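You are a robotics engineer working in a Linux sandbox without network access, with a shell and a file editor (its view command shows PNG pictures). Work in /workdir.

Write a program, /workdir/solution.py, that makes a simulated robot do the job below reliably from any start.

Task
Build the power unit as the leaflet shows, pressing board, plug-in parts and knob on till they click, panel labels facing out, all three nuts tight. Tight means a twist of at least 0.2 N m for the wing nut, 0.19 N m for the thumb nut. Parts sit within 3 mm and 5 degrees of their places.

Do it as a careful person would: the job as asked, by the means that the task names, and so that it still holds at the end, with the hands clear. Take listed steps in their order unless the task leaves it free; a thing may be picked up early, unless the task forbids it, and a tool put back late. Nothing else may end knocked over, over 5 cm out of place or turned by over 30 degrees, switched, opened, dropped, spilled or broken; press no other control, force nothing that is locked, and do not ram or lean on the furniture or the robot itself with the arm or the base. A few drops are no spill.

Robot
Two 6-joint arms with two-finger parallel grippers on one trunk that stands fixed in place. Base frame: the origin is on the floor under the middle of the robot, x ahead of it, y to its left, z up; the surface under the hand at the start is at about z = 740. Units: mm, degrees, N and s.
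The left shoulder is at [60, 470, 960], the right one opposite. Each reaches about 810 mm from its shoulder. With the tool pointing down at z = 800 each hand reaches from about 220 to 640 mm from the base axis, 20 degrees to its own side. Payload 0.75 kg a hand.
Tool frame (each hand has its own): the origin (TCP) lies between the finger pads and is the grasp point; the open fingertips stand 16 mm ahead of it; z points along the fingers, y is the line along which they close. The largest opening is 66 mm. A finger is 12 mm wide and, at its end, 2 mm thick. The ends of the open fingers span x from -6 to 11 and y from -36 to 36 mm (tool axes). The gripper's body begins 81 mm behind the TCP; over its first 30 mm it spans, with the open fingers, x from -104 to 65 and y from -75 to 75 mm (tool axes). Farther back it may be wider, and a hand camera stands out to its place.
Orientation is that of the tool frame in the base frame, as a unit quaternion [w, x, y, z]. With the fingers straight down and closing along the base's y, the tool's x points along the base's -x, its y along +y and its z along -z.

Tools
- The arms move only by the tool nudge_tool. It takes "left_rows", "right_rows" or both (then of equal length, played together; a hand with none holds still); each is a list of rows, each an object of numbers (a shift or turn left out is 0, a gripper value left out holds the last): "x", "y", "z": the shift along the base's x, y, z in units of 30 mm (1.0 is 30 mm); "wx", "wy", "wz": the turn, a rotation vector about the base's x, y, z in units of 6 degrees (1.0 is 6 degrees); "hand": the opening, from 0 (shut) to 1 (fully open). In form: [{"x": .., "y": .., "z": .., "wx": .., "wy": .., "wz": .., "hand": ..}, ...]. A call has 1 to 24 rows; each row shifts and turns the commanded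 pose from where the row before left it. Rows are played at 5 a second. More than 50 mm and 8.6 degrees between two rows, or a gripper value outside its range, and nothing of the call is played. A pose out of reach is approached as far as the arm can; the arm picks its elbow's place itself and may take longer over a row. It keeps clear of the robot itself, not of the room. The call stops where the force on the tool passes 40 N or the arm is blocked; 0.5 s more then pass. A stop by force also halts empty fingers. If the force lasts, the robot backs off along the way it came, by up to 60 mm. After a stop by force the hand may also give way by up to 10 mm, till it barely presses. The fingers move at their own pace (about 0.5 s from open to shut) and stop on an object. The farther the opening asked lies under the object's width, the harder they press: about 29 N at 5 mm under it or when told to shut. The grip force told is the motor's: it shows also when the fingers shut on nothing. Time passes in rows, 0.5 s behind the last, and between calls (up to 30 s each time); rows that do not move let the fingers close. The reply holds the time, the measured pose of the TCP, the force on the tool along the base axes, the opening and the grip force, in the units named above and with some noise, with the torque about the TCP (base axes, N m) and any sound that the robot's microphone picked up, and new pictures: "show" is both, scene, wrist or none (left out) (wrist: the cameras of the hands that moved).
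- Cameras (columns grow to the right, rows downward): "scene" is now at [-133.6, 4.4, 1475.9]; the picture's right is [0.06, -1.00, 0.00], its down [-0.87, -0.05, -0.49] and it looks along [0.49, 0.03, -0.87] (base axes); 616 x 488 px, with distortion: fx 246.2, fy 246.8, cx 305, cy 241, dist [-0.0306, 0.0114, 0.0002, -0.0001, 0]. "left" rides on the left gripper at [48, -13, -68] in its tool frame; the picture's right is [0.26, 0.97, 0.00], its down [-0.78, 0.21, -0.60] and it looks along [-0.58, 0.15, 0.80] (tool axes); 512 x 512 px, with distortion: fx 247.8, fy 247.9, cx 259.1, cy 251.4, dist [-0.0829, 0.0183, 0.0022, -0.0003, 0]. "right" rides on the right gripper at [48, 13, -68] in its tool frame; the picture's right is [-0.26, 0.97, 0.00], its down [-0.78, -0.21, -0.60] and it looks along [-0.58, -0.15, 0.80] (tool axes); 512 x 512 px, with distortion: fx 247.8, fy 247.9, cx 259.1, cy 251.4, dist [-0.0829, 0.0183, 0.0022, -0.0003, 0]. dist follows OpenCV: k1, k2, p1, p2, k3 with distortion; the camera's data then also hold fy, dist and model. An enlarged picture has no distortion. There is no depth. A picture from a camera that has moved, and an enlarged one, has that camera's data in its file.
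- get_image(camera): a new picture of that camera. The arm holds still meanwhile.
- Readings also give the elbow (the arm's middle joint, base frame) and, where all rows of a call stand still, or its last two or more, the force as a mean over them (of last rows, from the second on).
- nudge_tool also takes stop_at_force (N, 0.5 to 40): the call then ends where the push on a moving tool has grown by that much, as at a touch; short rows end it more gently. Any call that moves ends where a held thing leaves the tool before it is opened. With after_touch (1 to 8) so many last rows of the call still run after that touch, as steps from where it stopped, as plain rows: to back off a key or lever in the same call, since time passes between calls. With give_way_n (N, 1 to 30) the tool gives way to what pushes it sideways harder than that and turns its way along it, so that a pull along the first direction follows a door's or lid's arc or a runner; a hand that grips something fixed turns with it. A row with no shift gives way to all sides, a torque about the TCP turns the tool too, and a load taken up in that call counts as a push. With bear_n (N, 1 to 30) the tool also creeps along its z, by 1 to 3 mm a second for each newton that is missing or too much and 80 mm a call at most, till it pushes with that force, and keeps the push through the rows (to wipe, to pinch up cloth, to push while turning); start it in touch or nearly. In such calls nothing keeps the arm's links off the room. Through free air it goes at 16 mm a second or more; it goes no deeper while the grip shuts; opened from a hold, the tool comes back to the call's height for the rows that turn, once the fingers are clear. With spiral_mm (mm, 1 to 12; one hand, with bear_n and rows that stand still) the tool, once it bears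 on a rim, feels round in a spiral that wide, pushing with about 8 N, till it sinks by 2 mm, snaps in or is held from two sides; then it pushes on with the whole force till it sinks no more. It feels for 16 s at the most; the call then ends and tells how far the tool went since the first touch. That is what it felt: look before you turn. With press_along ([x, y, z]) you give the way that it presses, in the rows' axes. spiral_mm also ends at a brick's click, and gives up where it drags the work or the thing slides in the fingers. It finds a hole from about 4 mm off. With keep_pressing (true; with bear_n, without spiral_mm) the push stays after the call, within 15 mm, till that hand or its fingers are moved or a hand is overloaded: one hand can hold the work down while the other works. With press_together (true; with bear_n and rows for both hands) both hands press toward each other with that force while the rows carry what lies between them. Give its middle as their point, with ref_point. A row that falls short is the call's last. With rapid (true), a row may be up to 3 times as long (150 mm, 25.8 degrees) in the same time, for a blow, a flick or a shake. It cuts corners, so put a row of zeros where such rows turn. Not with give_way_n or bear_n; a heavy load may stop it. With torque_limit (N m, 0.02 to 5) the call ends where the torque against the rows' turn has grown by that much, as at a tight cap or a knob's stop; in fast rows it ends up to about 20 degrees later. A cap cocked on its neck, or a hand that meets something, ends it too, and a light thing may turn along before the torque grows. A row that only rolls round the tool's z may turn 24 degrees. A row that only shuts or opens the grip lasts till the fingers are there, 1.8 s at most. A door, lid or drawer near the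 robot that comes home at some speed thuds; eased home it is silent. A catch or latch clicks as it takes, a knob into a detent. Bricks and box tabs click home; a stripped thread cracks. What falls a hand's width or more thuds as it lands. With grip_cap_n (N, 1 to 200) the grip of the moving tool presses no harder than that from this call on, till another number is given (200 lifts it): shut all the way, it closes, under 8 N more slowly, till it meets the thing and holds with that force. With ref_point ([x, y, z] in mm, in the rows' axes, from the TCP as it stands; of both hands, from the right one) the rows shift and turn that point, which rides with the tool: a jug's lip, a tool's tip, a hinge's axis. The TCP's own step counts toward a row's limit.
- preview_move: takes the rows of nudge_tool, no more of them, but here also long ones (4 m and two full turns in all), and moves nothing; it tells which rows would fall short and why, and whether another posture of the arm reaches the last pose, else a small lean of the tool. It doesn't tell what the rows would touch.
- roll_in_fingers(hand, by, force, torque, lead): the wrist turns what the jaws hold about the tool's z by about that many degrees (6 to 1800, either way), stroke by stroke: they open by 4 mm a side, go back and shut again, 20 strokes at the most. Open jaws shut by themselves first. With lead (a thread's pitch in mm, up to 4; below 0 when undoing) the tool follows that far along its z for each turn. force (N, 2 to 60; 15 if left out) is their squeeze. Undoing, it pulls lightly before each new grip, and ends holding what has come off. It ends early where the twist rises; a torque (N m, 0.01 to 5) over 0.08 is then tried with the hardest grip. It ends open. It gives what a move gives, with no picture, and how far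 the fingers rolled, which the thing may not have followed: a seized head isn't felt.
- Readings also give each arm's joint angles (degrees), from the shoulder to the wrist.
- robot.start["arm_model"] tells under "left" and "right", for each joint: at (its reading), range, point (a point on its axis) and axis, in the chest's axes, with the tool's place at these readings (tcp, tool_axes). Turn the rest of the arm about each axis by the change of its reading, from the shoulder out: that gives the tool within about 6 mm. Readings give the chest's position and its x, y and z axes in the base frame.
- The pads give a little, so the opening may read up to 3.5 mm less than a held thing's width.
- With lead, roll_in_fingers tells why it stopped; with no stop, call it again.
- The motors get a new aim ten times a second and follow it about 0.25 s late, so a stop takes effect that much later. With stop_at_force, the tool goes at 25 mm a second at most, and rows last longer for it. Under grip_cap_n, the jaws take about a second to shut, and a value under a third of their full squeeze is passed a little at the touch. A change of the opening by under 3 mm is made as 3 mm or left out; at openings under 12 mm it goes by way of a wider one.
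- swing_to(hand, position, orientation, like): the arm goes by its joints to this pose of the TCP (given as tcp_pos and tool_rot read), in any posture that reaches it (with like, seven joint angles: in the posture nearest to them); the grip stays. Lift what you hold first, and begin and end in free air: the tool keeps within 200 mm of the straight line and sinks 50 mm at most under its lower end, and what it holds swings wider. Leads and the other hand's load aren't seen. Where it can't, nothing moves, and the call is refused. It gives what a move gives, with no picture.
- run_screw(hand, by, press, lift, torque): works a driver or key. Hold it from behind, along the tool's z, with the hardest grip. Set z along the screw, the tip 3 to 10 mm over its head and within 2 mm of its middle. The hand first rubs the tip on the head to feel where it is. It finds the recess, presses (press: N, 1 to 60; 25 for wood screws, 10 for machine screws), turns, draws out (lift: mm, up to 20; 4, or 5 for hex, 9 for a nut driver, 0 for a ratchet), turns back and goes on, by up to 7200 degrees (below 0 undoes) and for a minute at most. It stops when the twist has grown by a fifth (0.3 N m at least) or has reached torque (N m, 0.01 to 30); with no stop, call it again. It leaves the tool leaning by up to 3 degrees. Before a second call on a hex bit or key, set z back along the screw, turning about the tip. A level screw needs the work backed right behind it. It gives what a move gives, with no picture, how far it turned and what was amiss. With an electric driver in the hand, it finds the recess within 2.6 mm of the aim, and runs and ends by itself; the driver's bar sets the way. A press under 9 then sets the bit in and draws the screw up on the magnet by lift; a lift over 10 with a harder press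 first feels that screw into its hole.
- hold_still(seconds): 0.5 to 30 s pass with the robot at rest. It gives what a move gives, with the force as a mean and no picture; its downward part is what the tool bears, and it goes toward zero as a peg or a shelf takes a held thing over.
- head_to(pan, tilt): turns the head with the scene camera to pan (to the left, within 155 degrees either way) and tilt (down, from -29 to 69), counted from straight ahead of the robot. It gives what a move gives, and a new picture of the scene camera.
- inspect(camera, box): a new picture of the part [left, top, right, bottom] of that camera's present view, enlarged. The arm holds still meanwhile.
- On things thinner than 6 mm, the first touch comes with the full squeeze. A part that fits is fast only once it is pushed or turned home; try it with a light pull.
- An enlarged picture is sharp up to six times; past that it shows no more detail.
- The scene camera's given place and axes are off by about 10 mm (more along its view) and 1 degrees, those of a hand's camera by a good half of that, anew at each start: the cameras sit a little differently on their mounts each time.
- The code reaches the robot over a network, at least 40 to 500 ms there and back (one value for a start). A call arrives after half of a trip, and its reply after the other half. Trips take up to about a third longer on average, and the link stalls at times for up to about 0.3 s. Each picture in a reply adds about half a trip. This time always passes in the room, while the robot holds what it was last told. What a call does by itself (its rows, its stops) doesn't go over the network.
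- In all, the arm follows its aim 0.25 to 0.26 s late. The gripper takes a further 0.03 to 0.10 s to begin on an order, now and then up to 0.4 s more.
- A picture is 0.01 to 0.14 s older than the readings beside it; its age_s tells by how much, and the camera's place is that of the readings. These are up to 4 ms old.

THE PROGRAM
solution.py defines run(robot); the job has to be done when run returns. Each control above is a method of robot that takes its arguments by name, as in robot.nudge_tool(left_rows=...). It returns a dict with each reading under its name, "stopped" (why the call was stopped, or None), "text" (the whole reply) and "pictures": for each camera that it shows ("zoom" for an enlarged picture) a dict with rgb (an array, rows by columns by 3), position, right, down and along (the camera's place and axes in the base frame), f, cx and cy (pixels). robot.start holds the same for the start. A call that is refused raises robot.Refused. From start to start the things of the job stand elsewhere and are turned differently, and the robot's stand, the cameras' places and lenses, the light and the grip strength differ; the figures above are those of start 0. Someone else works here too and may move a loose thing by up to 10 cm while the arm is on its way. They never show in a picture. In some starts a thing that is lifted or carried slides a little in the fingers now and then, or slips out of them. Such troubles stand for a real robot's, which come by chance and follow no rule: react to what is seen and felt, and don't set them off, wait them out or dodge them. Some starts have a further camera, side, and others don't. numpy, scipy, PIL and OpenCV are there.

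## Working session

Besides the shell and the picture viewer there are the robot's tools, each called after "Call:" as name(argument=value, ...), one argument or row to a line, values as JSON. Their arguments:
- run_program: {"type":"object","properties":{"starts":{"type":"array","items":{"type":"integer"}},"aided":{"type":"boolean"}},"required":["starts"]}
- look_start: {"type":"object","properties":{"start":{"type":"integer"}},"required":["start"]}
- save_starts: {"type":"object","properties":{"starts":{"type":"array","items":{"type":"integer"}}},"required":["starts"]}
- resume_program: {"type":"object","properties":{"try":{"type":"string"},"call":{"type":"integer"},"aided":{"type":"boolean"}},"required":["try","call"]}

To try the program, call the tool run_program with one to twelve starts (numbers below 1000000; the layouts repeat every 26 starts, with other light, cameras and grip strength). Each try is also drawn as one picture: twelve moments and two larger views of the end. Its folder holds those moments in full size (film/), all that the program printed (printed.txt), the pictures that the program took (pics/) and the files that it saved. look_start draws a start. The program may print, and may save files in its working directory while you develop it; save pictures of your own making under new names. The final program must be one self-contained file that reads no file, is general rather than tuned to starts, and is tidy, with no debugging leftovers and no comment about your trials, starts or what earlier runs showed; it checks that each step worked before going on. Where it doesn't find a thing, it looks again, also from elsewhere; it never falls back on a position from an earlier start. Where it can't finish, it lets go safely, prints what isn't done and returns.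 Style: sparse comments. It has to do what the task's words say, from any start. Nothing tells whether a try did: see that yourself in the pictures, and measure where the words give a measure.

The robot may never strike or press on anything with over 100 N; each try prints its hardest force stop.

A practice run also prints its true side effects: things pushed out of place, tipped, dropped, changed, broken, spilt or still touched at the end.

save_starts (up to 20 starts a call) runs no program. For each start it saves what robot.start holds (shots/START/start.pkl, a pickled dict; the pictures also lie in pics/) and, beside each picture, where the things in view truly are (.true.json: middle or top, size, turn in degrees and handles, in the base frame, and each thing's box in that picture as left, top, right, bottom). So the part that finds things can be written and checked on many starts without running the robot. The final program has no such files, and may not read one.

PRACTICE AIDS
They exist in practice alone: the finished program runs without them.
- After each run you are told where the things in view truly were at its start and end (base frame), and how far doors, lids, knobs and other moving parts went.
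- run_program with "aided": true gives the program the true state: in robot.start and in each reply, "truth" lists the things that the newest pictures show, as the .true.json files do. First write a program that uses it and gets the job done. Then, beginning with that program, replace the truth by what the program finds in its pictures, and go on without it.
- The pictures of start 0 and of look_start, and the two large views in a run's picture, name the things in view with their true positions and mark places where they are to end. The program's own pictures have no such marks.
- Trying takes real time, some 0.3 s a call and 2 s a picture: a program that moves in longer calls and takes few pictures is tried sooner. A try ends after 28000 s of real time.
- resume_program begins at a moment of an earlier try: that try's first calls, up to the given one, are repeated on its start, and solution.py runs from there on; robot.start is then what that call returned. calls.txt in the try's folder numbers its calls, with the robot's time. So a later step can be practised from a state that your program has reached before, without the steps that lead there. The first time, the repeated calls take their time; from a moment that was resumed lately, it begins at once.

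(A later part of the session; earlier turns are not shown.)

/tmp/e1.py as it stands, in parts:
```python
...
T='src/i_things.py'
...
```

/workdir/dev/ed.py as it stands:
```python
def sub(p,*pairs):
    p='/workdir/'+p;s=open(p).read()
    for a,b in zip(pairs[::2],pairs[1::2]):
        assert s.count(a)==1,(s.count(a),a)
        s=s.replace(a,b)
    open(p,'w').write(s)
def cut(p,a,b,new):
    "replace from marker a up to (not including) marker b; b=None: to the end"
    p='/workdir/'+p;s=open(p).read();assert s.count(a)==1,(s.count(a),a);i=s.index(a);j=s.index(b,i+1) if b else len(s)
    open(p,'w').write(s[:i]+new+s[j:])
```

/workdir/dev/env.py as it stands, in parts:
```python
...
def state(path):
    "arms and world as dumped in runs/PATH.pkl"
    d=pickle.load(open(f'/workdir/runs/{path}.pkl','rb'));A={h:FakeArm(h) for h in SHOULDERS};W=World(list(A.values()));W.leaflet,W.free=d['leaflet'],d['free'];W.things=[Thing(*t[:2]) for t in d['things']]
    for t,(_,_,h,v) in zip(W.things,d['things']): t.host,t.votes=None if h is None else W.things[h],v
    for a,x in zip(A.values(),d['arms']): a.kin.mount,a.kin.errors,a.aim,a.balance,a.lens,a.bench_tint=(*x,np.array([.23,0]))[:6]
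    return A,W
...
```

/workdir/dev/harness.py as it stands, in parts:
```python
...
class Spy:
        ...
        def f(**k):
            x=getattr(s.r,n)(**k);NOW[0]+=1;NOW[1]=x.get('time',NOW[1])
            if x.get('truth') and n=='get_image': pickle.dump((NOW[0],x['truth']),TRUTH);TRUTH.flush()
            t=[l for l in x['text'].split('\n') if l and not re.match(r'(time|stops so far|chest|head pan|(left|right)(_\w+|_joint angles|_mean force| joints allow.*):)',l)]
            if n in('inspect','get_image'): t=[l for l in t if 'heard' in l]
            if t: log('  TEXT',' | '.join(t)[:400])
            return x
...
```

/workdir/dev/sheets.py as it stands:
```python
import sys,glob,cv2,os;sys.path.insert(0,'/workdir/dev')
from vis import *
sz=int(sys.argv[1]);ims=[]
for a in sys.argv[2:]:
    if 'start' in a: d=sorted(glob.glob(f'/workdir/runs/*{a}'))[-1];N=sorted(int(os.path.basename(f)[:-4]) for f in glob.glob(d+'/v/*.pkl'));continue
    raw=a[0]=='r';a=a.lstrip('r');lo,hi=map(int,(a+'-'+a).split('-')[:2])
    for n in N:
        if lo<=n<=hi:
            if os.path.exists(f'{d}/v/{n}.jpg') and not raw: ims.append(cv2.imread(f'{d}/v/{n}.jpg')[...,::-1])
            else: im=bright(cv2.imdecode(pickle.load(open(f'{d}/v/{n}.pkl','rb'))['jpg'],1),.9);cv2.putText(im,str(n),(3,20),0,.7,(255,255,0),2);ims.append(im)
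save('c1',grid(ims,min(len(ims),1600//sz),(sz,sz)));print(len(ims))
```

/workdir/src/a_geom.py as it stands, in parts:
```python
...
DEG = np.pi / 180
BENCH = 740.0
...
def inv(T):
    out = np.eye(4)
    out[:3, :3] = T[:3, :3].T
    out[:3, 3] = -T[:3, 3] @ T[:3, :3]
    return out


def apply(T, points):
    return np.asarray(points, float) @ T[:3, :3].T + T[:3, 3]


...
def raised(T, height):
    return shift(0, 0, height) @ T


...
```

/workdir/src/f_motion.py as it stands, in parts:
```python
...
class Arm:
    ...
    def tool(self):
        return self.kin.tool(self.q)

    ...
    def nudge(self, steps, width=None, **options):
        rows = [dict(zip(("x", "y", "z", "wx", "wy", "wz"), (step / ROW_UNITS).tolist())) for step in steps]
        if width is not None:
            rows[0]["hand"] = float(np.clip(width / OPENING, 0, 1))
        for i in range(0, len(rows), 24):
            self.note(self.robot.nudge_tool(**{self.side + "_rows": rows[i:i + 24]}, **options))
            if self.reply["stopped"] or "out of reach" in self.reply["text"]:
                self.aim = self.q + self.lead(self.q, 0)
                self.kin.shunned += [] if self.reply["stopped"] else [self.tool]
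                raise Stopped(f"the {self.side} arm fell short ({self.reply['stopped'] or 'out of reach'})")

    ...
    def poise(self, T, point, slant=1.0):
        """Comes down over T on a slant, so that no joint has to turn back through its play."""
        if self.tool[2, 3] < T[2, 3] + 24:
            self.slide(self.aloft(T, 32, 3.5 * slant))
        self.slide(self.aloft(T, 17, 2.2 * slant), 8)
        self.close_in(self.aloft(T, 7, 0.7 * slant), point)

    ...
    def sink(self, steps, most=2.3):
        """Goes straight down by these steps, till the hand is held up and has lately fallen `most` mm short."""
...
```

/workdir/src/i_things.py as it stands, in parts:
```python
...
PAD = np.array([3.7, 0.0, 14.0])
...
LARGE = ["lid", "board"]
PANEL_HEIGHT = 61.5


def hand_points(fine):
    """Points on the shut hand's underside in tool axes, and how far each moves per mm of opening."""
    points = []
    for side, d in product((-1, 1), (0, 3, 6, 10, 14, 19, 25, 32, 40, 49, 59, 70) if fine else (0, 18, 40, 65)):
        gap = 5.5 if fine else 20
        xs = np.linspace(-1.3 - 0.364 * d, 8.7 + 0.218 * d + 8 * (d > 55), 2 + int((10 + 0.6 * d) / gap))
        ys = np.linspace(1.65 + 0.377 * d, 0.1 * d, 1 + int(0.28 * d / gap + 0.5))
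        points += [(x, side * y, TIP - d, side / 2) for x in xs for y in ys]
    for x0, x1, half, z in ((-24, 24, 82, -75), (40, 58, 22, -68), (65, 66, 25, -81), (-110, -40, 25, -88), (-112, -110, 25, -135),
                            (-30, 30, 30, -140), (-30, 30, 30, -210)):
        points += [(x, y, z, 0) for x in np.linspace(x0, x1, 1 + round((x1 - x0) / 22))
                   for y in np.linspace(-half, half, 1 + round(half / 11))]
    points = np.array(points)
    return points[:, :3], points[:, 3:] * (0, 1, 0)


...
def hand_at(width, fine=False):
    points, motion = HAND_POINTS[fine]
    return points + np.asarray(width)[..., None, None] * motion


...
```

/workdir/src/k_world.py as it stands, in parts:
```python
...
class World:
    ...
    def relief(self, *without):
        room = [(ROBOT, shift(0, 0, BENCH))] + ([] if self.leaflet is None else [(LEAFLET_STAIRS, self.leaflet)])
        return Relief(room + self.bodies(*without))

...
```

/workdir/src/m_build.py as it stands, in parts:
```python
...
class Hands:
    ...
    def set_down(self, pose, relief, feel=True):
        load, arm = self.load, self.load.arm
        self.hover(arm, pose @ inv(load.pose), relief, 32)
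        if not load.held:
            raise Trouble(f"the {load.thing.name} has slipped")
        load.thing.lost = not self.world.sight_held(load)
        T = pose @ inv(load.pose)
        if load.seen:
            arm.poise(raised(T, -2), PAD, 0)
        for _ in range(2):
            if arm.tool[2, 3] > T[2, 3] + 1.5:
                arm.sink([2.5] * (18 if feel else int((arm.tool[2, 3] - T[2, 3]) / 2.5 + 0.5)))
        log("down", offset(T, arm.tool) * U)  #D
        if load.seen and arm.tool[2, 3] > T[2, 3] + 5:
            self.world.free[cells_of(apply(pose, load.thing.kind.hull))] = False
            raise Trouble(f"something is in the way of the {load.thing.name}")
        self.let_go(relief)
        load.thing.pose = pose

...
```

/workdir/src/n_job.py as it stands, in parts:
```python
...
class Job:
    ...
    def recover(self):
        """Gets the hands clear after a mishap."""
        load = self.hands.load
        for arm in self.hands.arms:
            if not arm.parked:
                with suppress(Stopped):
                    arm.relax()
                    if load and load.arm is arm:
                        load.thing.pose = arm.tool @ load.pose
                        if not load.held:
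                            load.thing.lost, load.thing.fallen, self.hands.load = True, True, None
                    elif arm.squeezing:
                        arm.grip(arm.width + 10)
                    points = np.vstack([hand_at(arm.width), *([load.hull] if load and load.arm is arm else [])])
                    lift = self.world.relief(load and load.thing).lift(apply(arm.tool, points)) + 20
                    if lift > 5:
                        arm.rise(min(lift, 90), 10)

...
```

View /workdir/pics/c1.png

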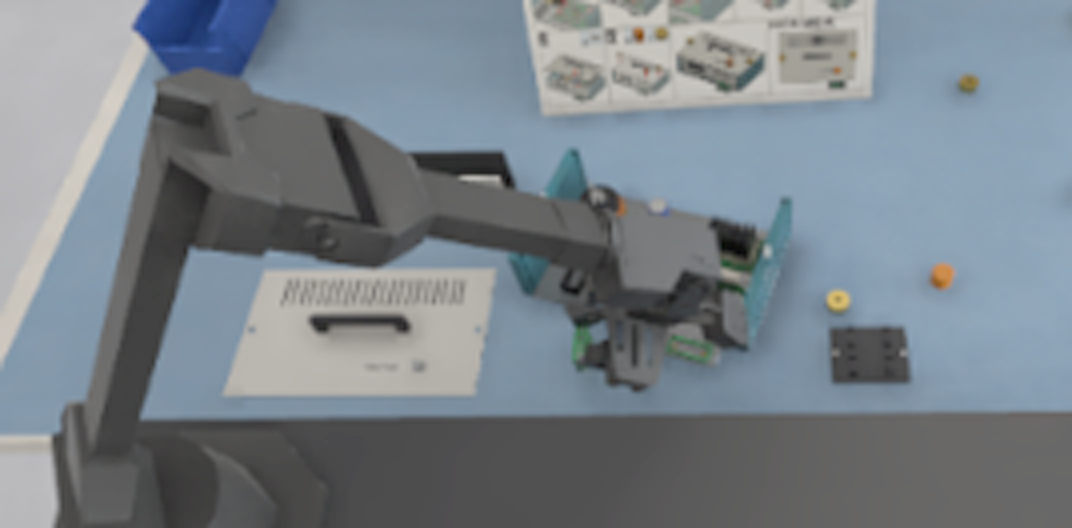

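```bash
cd /workdir && python3 - <<'E'
exec(open('dev/ed.py').read())
cut('src/i_things.py','''    for x0, x1, half, z in ((-24, 24, 82, -75)''','''    points = np.array(points)''','''    for xs, half, zs in HAND_BODY:
        points += product(xs, np.linspace(-half, half, 1 + round(half / 11)), zs, [0])
''')
sub('src/i_things.py','''PANEL_HEIGHT = 61.5
''','''PANEL_HEIGHT = 61.5
HAND_BODY = [((-24, 0, 24), 82, [-75]), ((-24, 24), 82, [-97]), ((40, 58), 22, [-68]), ([65], 25, (-81, -100)),
             ((-110, -87, -63, -40), 25, [-88]), ([-113], 25, (-104, -120, -136)),
             ((-30, 30), 30, (-118, -140, -163, -186, -210))]
''')
sub('src/f_motion.py','''self.kin.shunned += [] if self.reply["stopped"] else [self.tool]''','''self.kin.shunned += [] if "left the tool" in self.reply["text"] else [self.tool]''')
sub('src/m_build.py','''        if load.seen:
            arm.poise(raised(T, -2), PAD, 0)
        for _ in range(2):
            if arm.tool[2, 3] > T[2, 3] + 1.5:
                arm.sink([2.5] * (18 if feel else int((arm.tool[2, 3] - T[2, 3]) / 2.5 + 0.5)))
''','''        with suppress(Stopped):
            if load.seen:
                arm.poise(raised(T, -2), PAD, 0)
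            for most in (2.3, 3.5):
                if arm.tool[2, 3] > T[2, 3] + 1.5:
                    arm.sink([2.5] * (18 if feel else int((arm.tool[2, 3] - T[2, 3]) / 2.5 + 0.5)), most)
''')
E
grep -n '"terminal block"' -A3 src/c_parts.py | cut -c1-200
L(){ echo "--- $1"; cut -d' ' -f1,3- runs/050_start$1/log.txt | grep -v " play \| unit \| evidence\| votes" | awk -v a=$2 -v b=$3 '$1>=a && $1<=b' | cut -c1-100; }
L 336 660 667; L 336 1160 1184; L 336 1205 1228; L 337 918 927; awk '$1>=922 && $1<=927' runs/050_start337/trace.txt | cut -c1-130; L 341 945 951; L 351 132 140; L 355 698 705; L 355 822 850;  python3 dev/sheets.py 400 050_start336 1183 1227 050_start341 946-948 050_start351 133-135 050_start355 699-701 831
```

```text
127:    "terminal block": terminal_solids(),
128-    "fan": [prism(rect(15, 50), 0, 50, "black"), spot(rect(8, 16, -25), 7.5, "white").at(ry(90 * DEG))],
129-    "front panel": panel_solids("white", [spot(rect(80, 25.5, -55, 34.7), 1.1, "black"),
130-                                          spot(rect(228, 3.2, 0, 7), 1.1, "teal")]),
--- 336
660 sight capacitor 0.68 0.75 531 [-2.1 -2.3 0.6 0.0 0.1 -0.7]
665   TEXT left hand out of reach, approached as far as the arm can: row 1 (row 1: the arm would mee
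665 !!! TROUBLE the left arm fell short (out of reach)
667 == pick capacitor 0.05 left 23.50 0.82
--- 336
1163 at [0.1 0.2 0.1 -0.1 0.4 0.3]
1176 sunk [1.3 0.4 -3.1 0.1 -0.1 0.3]
1183 sight rear panel 0.72 0.74 503 [0.9 -0.1 0.6 -0.7 -0.5 0.3]
1183 check [1.0 3.2 0.0 -0.5 -0.4 0.3] 
1183 !!! TROUBLE the rear panel does not sit right
1184 == pick rear panel 0.03 left 2 0.97
--- 336
1208 at [0.1 0.5 -0.1 -0.2 -0.0 0.0]
1220 sunk [0.4 0.7 -2.4 0.1 -0.3 0.4]
1227 sight rear panel 0.68 0.81 516 [0.8 -0.5 0.3 -0.8 -0.2 0.2]
1227 check [0.3 3.2 0.0 -0.5 -0.5 0.3] 
1227 !!! TROUBLE the rear panel does not sit right
1228 == pick rear panel 0.03 left 2 0.97
--- 337
919 anchor [1.9 -0.1 -1.6 0.2 2.9 -0.2]
919 held 0.58 489 [1.9 -0.1 -1.6 0.2 2.9 -0.2] 26.90
919 put 1.85 False [348.0 16.0 740.0]
921 held 0.49 489 [-0.0 -0.0 0.2 -0.4 0.5 -0.2] 26.80
927 down [2.4 3.1 7.1 1.4 0.4 -0.6]
927 !!! TROUBLE something is in the way of the relay
922 r 3 [4.8 -1.9 -14.3] [349.6 16.5 773.4] [45.4 49.1 74.8 49.2 53.0 80.9] [-8.2 -6.8 2.3] 26.8
923 r 3 [-3.1 1.1 -11.0] [349.5 17.6 765.3] [45.4 50.1 74.7 50.2 52.2 79.8] [-1.8 -3.6 4.9] 26.8
924 r 1 [0.0 0.0 -2.5] [349.6 17.9 765.1] [45.4 50.2 74.7 50.5 52.2 79.7] [-5.6 -7.6 9.4] 26.8
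925 r 1 [0.0 0.0 -2.5] [349.8 18.1 765.0] [45.3 50.3 74.7 50.8 52.2 79.7] [-8.1 -12.3 14.4] 26.8
926 r 1 [0.0 0.0 -2.5] [350.3 19.5 765.1] [45.3 50.4 74.4 51.0 52.2 79.6] [-8.7 -13.6 15.7] 26.8
927 r 1 [0.0 0.0 -2.5] [350.5 19.9 765.0] [45.3 50.5 74.4 51.2 52.2 79.4] [-8.3 -12.7 16.6] 26.8
--- 341
945 == pick terminal block 3.11 right 40 50.27
947 sight terminal block 0.82 0.34 519 [-0.1 0.2 -0.6 0.2 0.2 -0.4]
951 at [0.7 3.2 6.8 0.6 -0.7 -0.0]
951 !!! TROUBLE the fingers do not get down round the terminal block
--- 351
133 sight board 0.75 0.51 592 [-0.5 -0.4 -0.5 -0.2 -0.1 0.0]
137 at [-1.3 -0.1 1.4 -0.6 0.3 0.0]
138 grip 24.70 31.00
139 !!! TROUBLE a poor grip on the board
--- 355
699 sight capacitor 0.56 0.72 451 [2.5 -0.2 -0.3 -0.8 -0.1 -2.8]
703 at [-1.4 -0.0 -4.4 -0.1 0.5 0.6]
704 grip 47.90 32.70
705 !!! TROUBLE a poor grip on the capacitor
--- 355
825 down [-0.3 -1.3 -0.9 -0.1 0.3 -0.2]
828 == pick capacitor 0.36 left 23.50 0.81
831 sight capacitor 0.03 0.05 529 [-13.6 -1.3 0.6 0.0 -0.1 0.4]
831 !!! TROUBLE the capacitor is not where it was
840 search capacitor [(0.65, 353, 237, 762)]
849 examine capacitor 0.73 [352.7 237.1 761.7] [-0.0 0.0 10.0]
6
```

View /workdir/pics/c1.png

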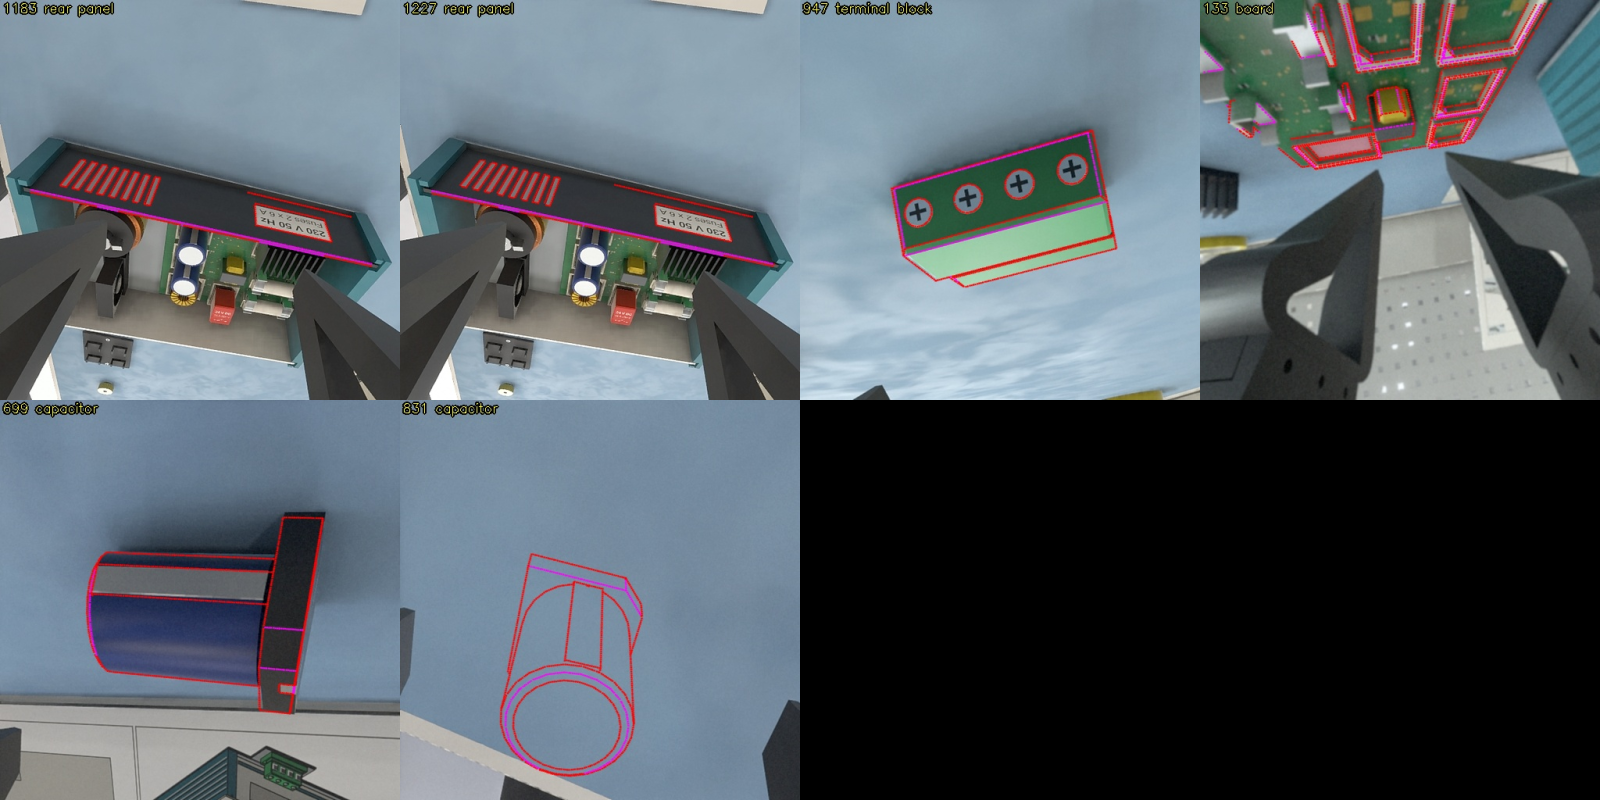

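```bash
cd /workdir && cat > dev/hit.py <<'E'
# what is near the hand at a call: hit.py RUN CALL
import sys,re
exec(open('/workdir/dev/env.py').read())
run,n=sys.argv[1],int(sys.argv[2]);s=max(k for k in (int(f.split('state')[-1][:-4]) for f in glob.glob(f'/workdir/runs/{run}/state*.pkl')) if k<=n)
A,W=state(f'{run}/state{s}');l=next(l for l in open(f'/workdir/runs/{run}/trace.txt') if l.startswith(f'{n} '));a=A['left' if l.split()[1]=='l' else 'right']
q=np.array(re.findall(r'\[(.*?)\]',l)[2].split(),float)*DEG;T=a.kin.tool(q);w=float(l.split()[-1]);print('up in tool',T[2,:3],'pad',apply(T,PAD),'w',w)
P=hand_at(w,True);R=W.relief();z=apply(T,P)[:,2]-BENCH
print('lowest body',[(P[i].round().tolist(),round(z[i])) for i in np.argsort(np.where(P[:,2]<-60,z,1e4))[:3]])
tr=KDTree(P)
for t in W.things:
    p=apply(inv(T)@t.pose,np.vstack([np.linspace(t.shape.a,t.shape.b,12).reshape(-1,3),t.shape.corners]));d=tr.query(p)[0]
    if d.min()<30: print(t.name,round(d.min()),p[d.argmin()].round())
E
python3 dev/hit.py 050_start337 925; python3 dev/hit.py 050_start341 951; awk '$1>=948 && $1<=951' runs/050_start341/trace.txt | cut -c1-130; grep "^665 " runs/050_start336/log.txt | head -1 | cut -c1-300;  awk '$1>=662 && $1<=665' runs/050_start336/trace.txt | cut -c1-130; cut -d' ' -f1,3- runs/050_start336/log.txt | awk '($1>=1155 && $1<=1183) || ($1>1262 && $1<1275)' | grep "unit\|check\|sight"; grep -n "def terminal_solids" -A8 src/c_parts.py | cut -c1-170; python3 dev/sheets.py 520 050_start336 1182 1226 1162
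```

```text
up in tool [ 0.61 -0.01 -0.79] pad [349.99  18.   764.72] w 26.8
lowest body [([-110.0, 25.0, -88.0], 36), ([-110.0, 0.0, -88.0], 36), ([-110.0, -25.0, -88.0], 36)]
up in tool [-0.77  0.02 -0.64] pad [ 466.   -142.1   752.74] w 66.0
lowest body [([58.0, -22.0, -68.0], 23), ([58.0, 0.0, -68.0], 24), ([58.0, 22.0, -68.0], 24)]
board 30 [ 84.  48. -80.]
chassis 6 [ 29.  38. -98.]
948 r 1 [-0.3 -7.8 -9.2] [466.6 -144.3 775.3] [57.4 54.7 69.5 -52.5 75.1 122.6] [0.0 -0.6 3.0] 66.0
949 r 2 [-0.7 6.5 -9.1] [464.7 -142.3 763.5] [57.7 56.4 68.7 -52.7 74.9 123.1] [-4.4 -6.2 3.8] 66.0
950 r 3 [1.4 -3.0 -10.2] [464.5 -142.5 753.4] [57.7 57.5 68.7 -53.0 74.0 124.0] [-5.6 -7.7 4.4] 66.0
951 r 2 [0.8 -2.4 -7.1] [466.1 -141.7 753.2] [57.7 57.6 68.7 -53.5 73.7 125.1] [-9.7 -8.9 10.8] 66.0
665 869   TEXT left hand out of reach, approached as far as the arm can: row 1 (row 1: the arm would meet the robot's body; short by 3.0 mm and 0.0 degrees)
662 l 2 [-1.5 4.3 -15.7] [244.2 -62.7 787.4] [-72.9 54.5 51.8 4.1 73.8 49.4] [1.0 -2.9 2.5] 49.7
663 l 3 [-1.8 0.0 -10.8] [241.8 -62.6 775.6] [-73.1 55.3 52.6 4.1 72.3 49.1] [0.2 0.2 4.2] 49.7
664 l 2 [-0.1 0.2 -6.0] [241.9 -63.0 773.0] [-73.1 55.6 52.6 4.1 71.9 49.1] [1.3 -1.9 3.6] 49.7
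665 l 1 [-0.2 0.5 -3.3] [241.9 -63.0 773.0] [-73.1 55.6 52.6 4.1 71.9 49.1] [0.7 -1.6 3.5] 49.7
1182 unit 0.64 233 [1.1 -2.5 -1.6 -0.1 -0.1 0.1]
1183 sight rear panel 0.72 0.74 503 [0.9 -0.1 0.6 -0.7 -0.5 0.3]
1183 check [1.0 3.2 0.0 -0.5 -0.4 0.3] 
1274 unit 0.59 252 [0.9 -0.9 -1.1 -0.2 -0.2 0.1]
79:def terminal_solids():
80-    places = (-15, -5, 5, 15)
81-    return [*plug(40, 14, 4, "green"), prism(rect(39.8, 13.7), 7.6, 23.2, "green", "bs"),
82-            prism(rect(39.8, 13.7), 23.2, 24.2, "green", top=rect(38, 12)),
83-            *[spot(circle(2.7, x), 24.5, "white") for x in places],
84-            *[spot(rect(6, 6.5, x, 14.5), 6.9, "ink").at(rx(90 * DEG)) for x in places]]
85-
86-
87-def wing_nut_solids():
2
```

View /workdir/pics/c1.png

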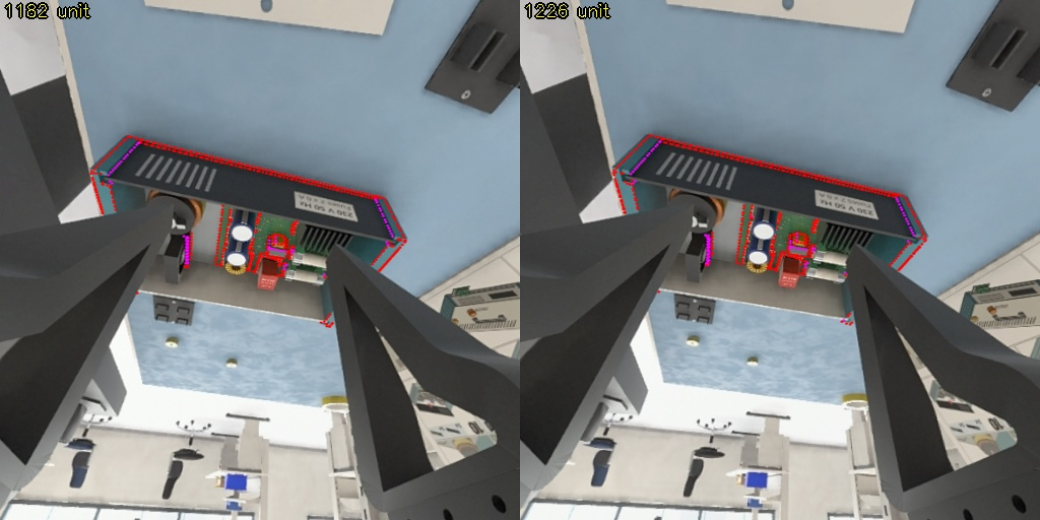

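```bash
cd /workdir && wc -l src/*.py && ls runs | tail -15 && python3 dev/lint.py
```

```text
   101 src/a_geom.py
   131 src/b_shape.py
   165 src/c_parts.py
   231 src/d_vision.py
   110 src/e_arm.py
   288 src/f_motion.py
   101 src/g_calibrate.py
   270 src/h_find.py
   233 src/i_things.py
   162 src/j_plan.py
   521 src/k_world.py
   325 src/m_build.py
   208 src/n_job.py
  2846 total
049_start335
049_start336
049_start337
050_start312
050_start330
050_start336
050_start337
050_start339
050_start341
050_start343
050_start347
050_start351
050_start355
050_start358
050_start359
attr? {'as_rotvec', 'CELLS', 'SPREAD', 'setter', 'from_rotvec', 'askew', 'CORNER', 'from_matrix'}
name? set() unused set()
2806 lines; long: 5
```

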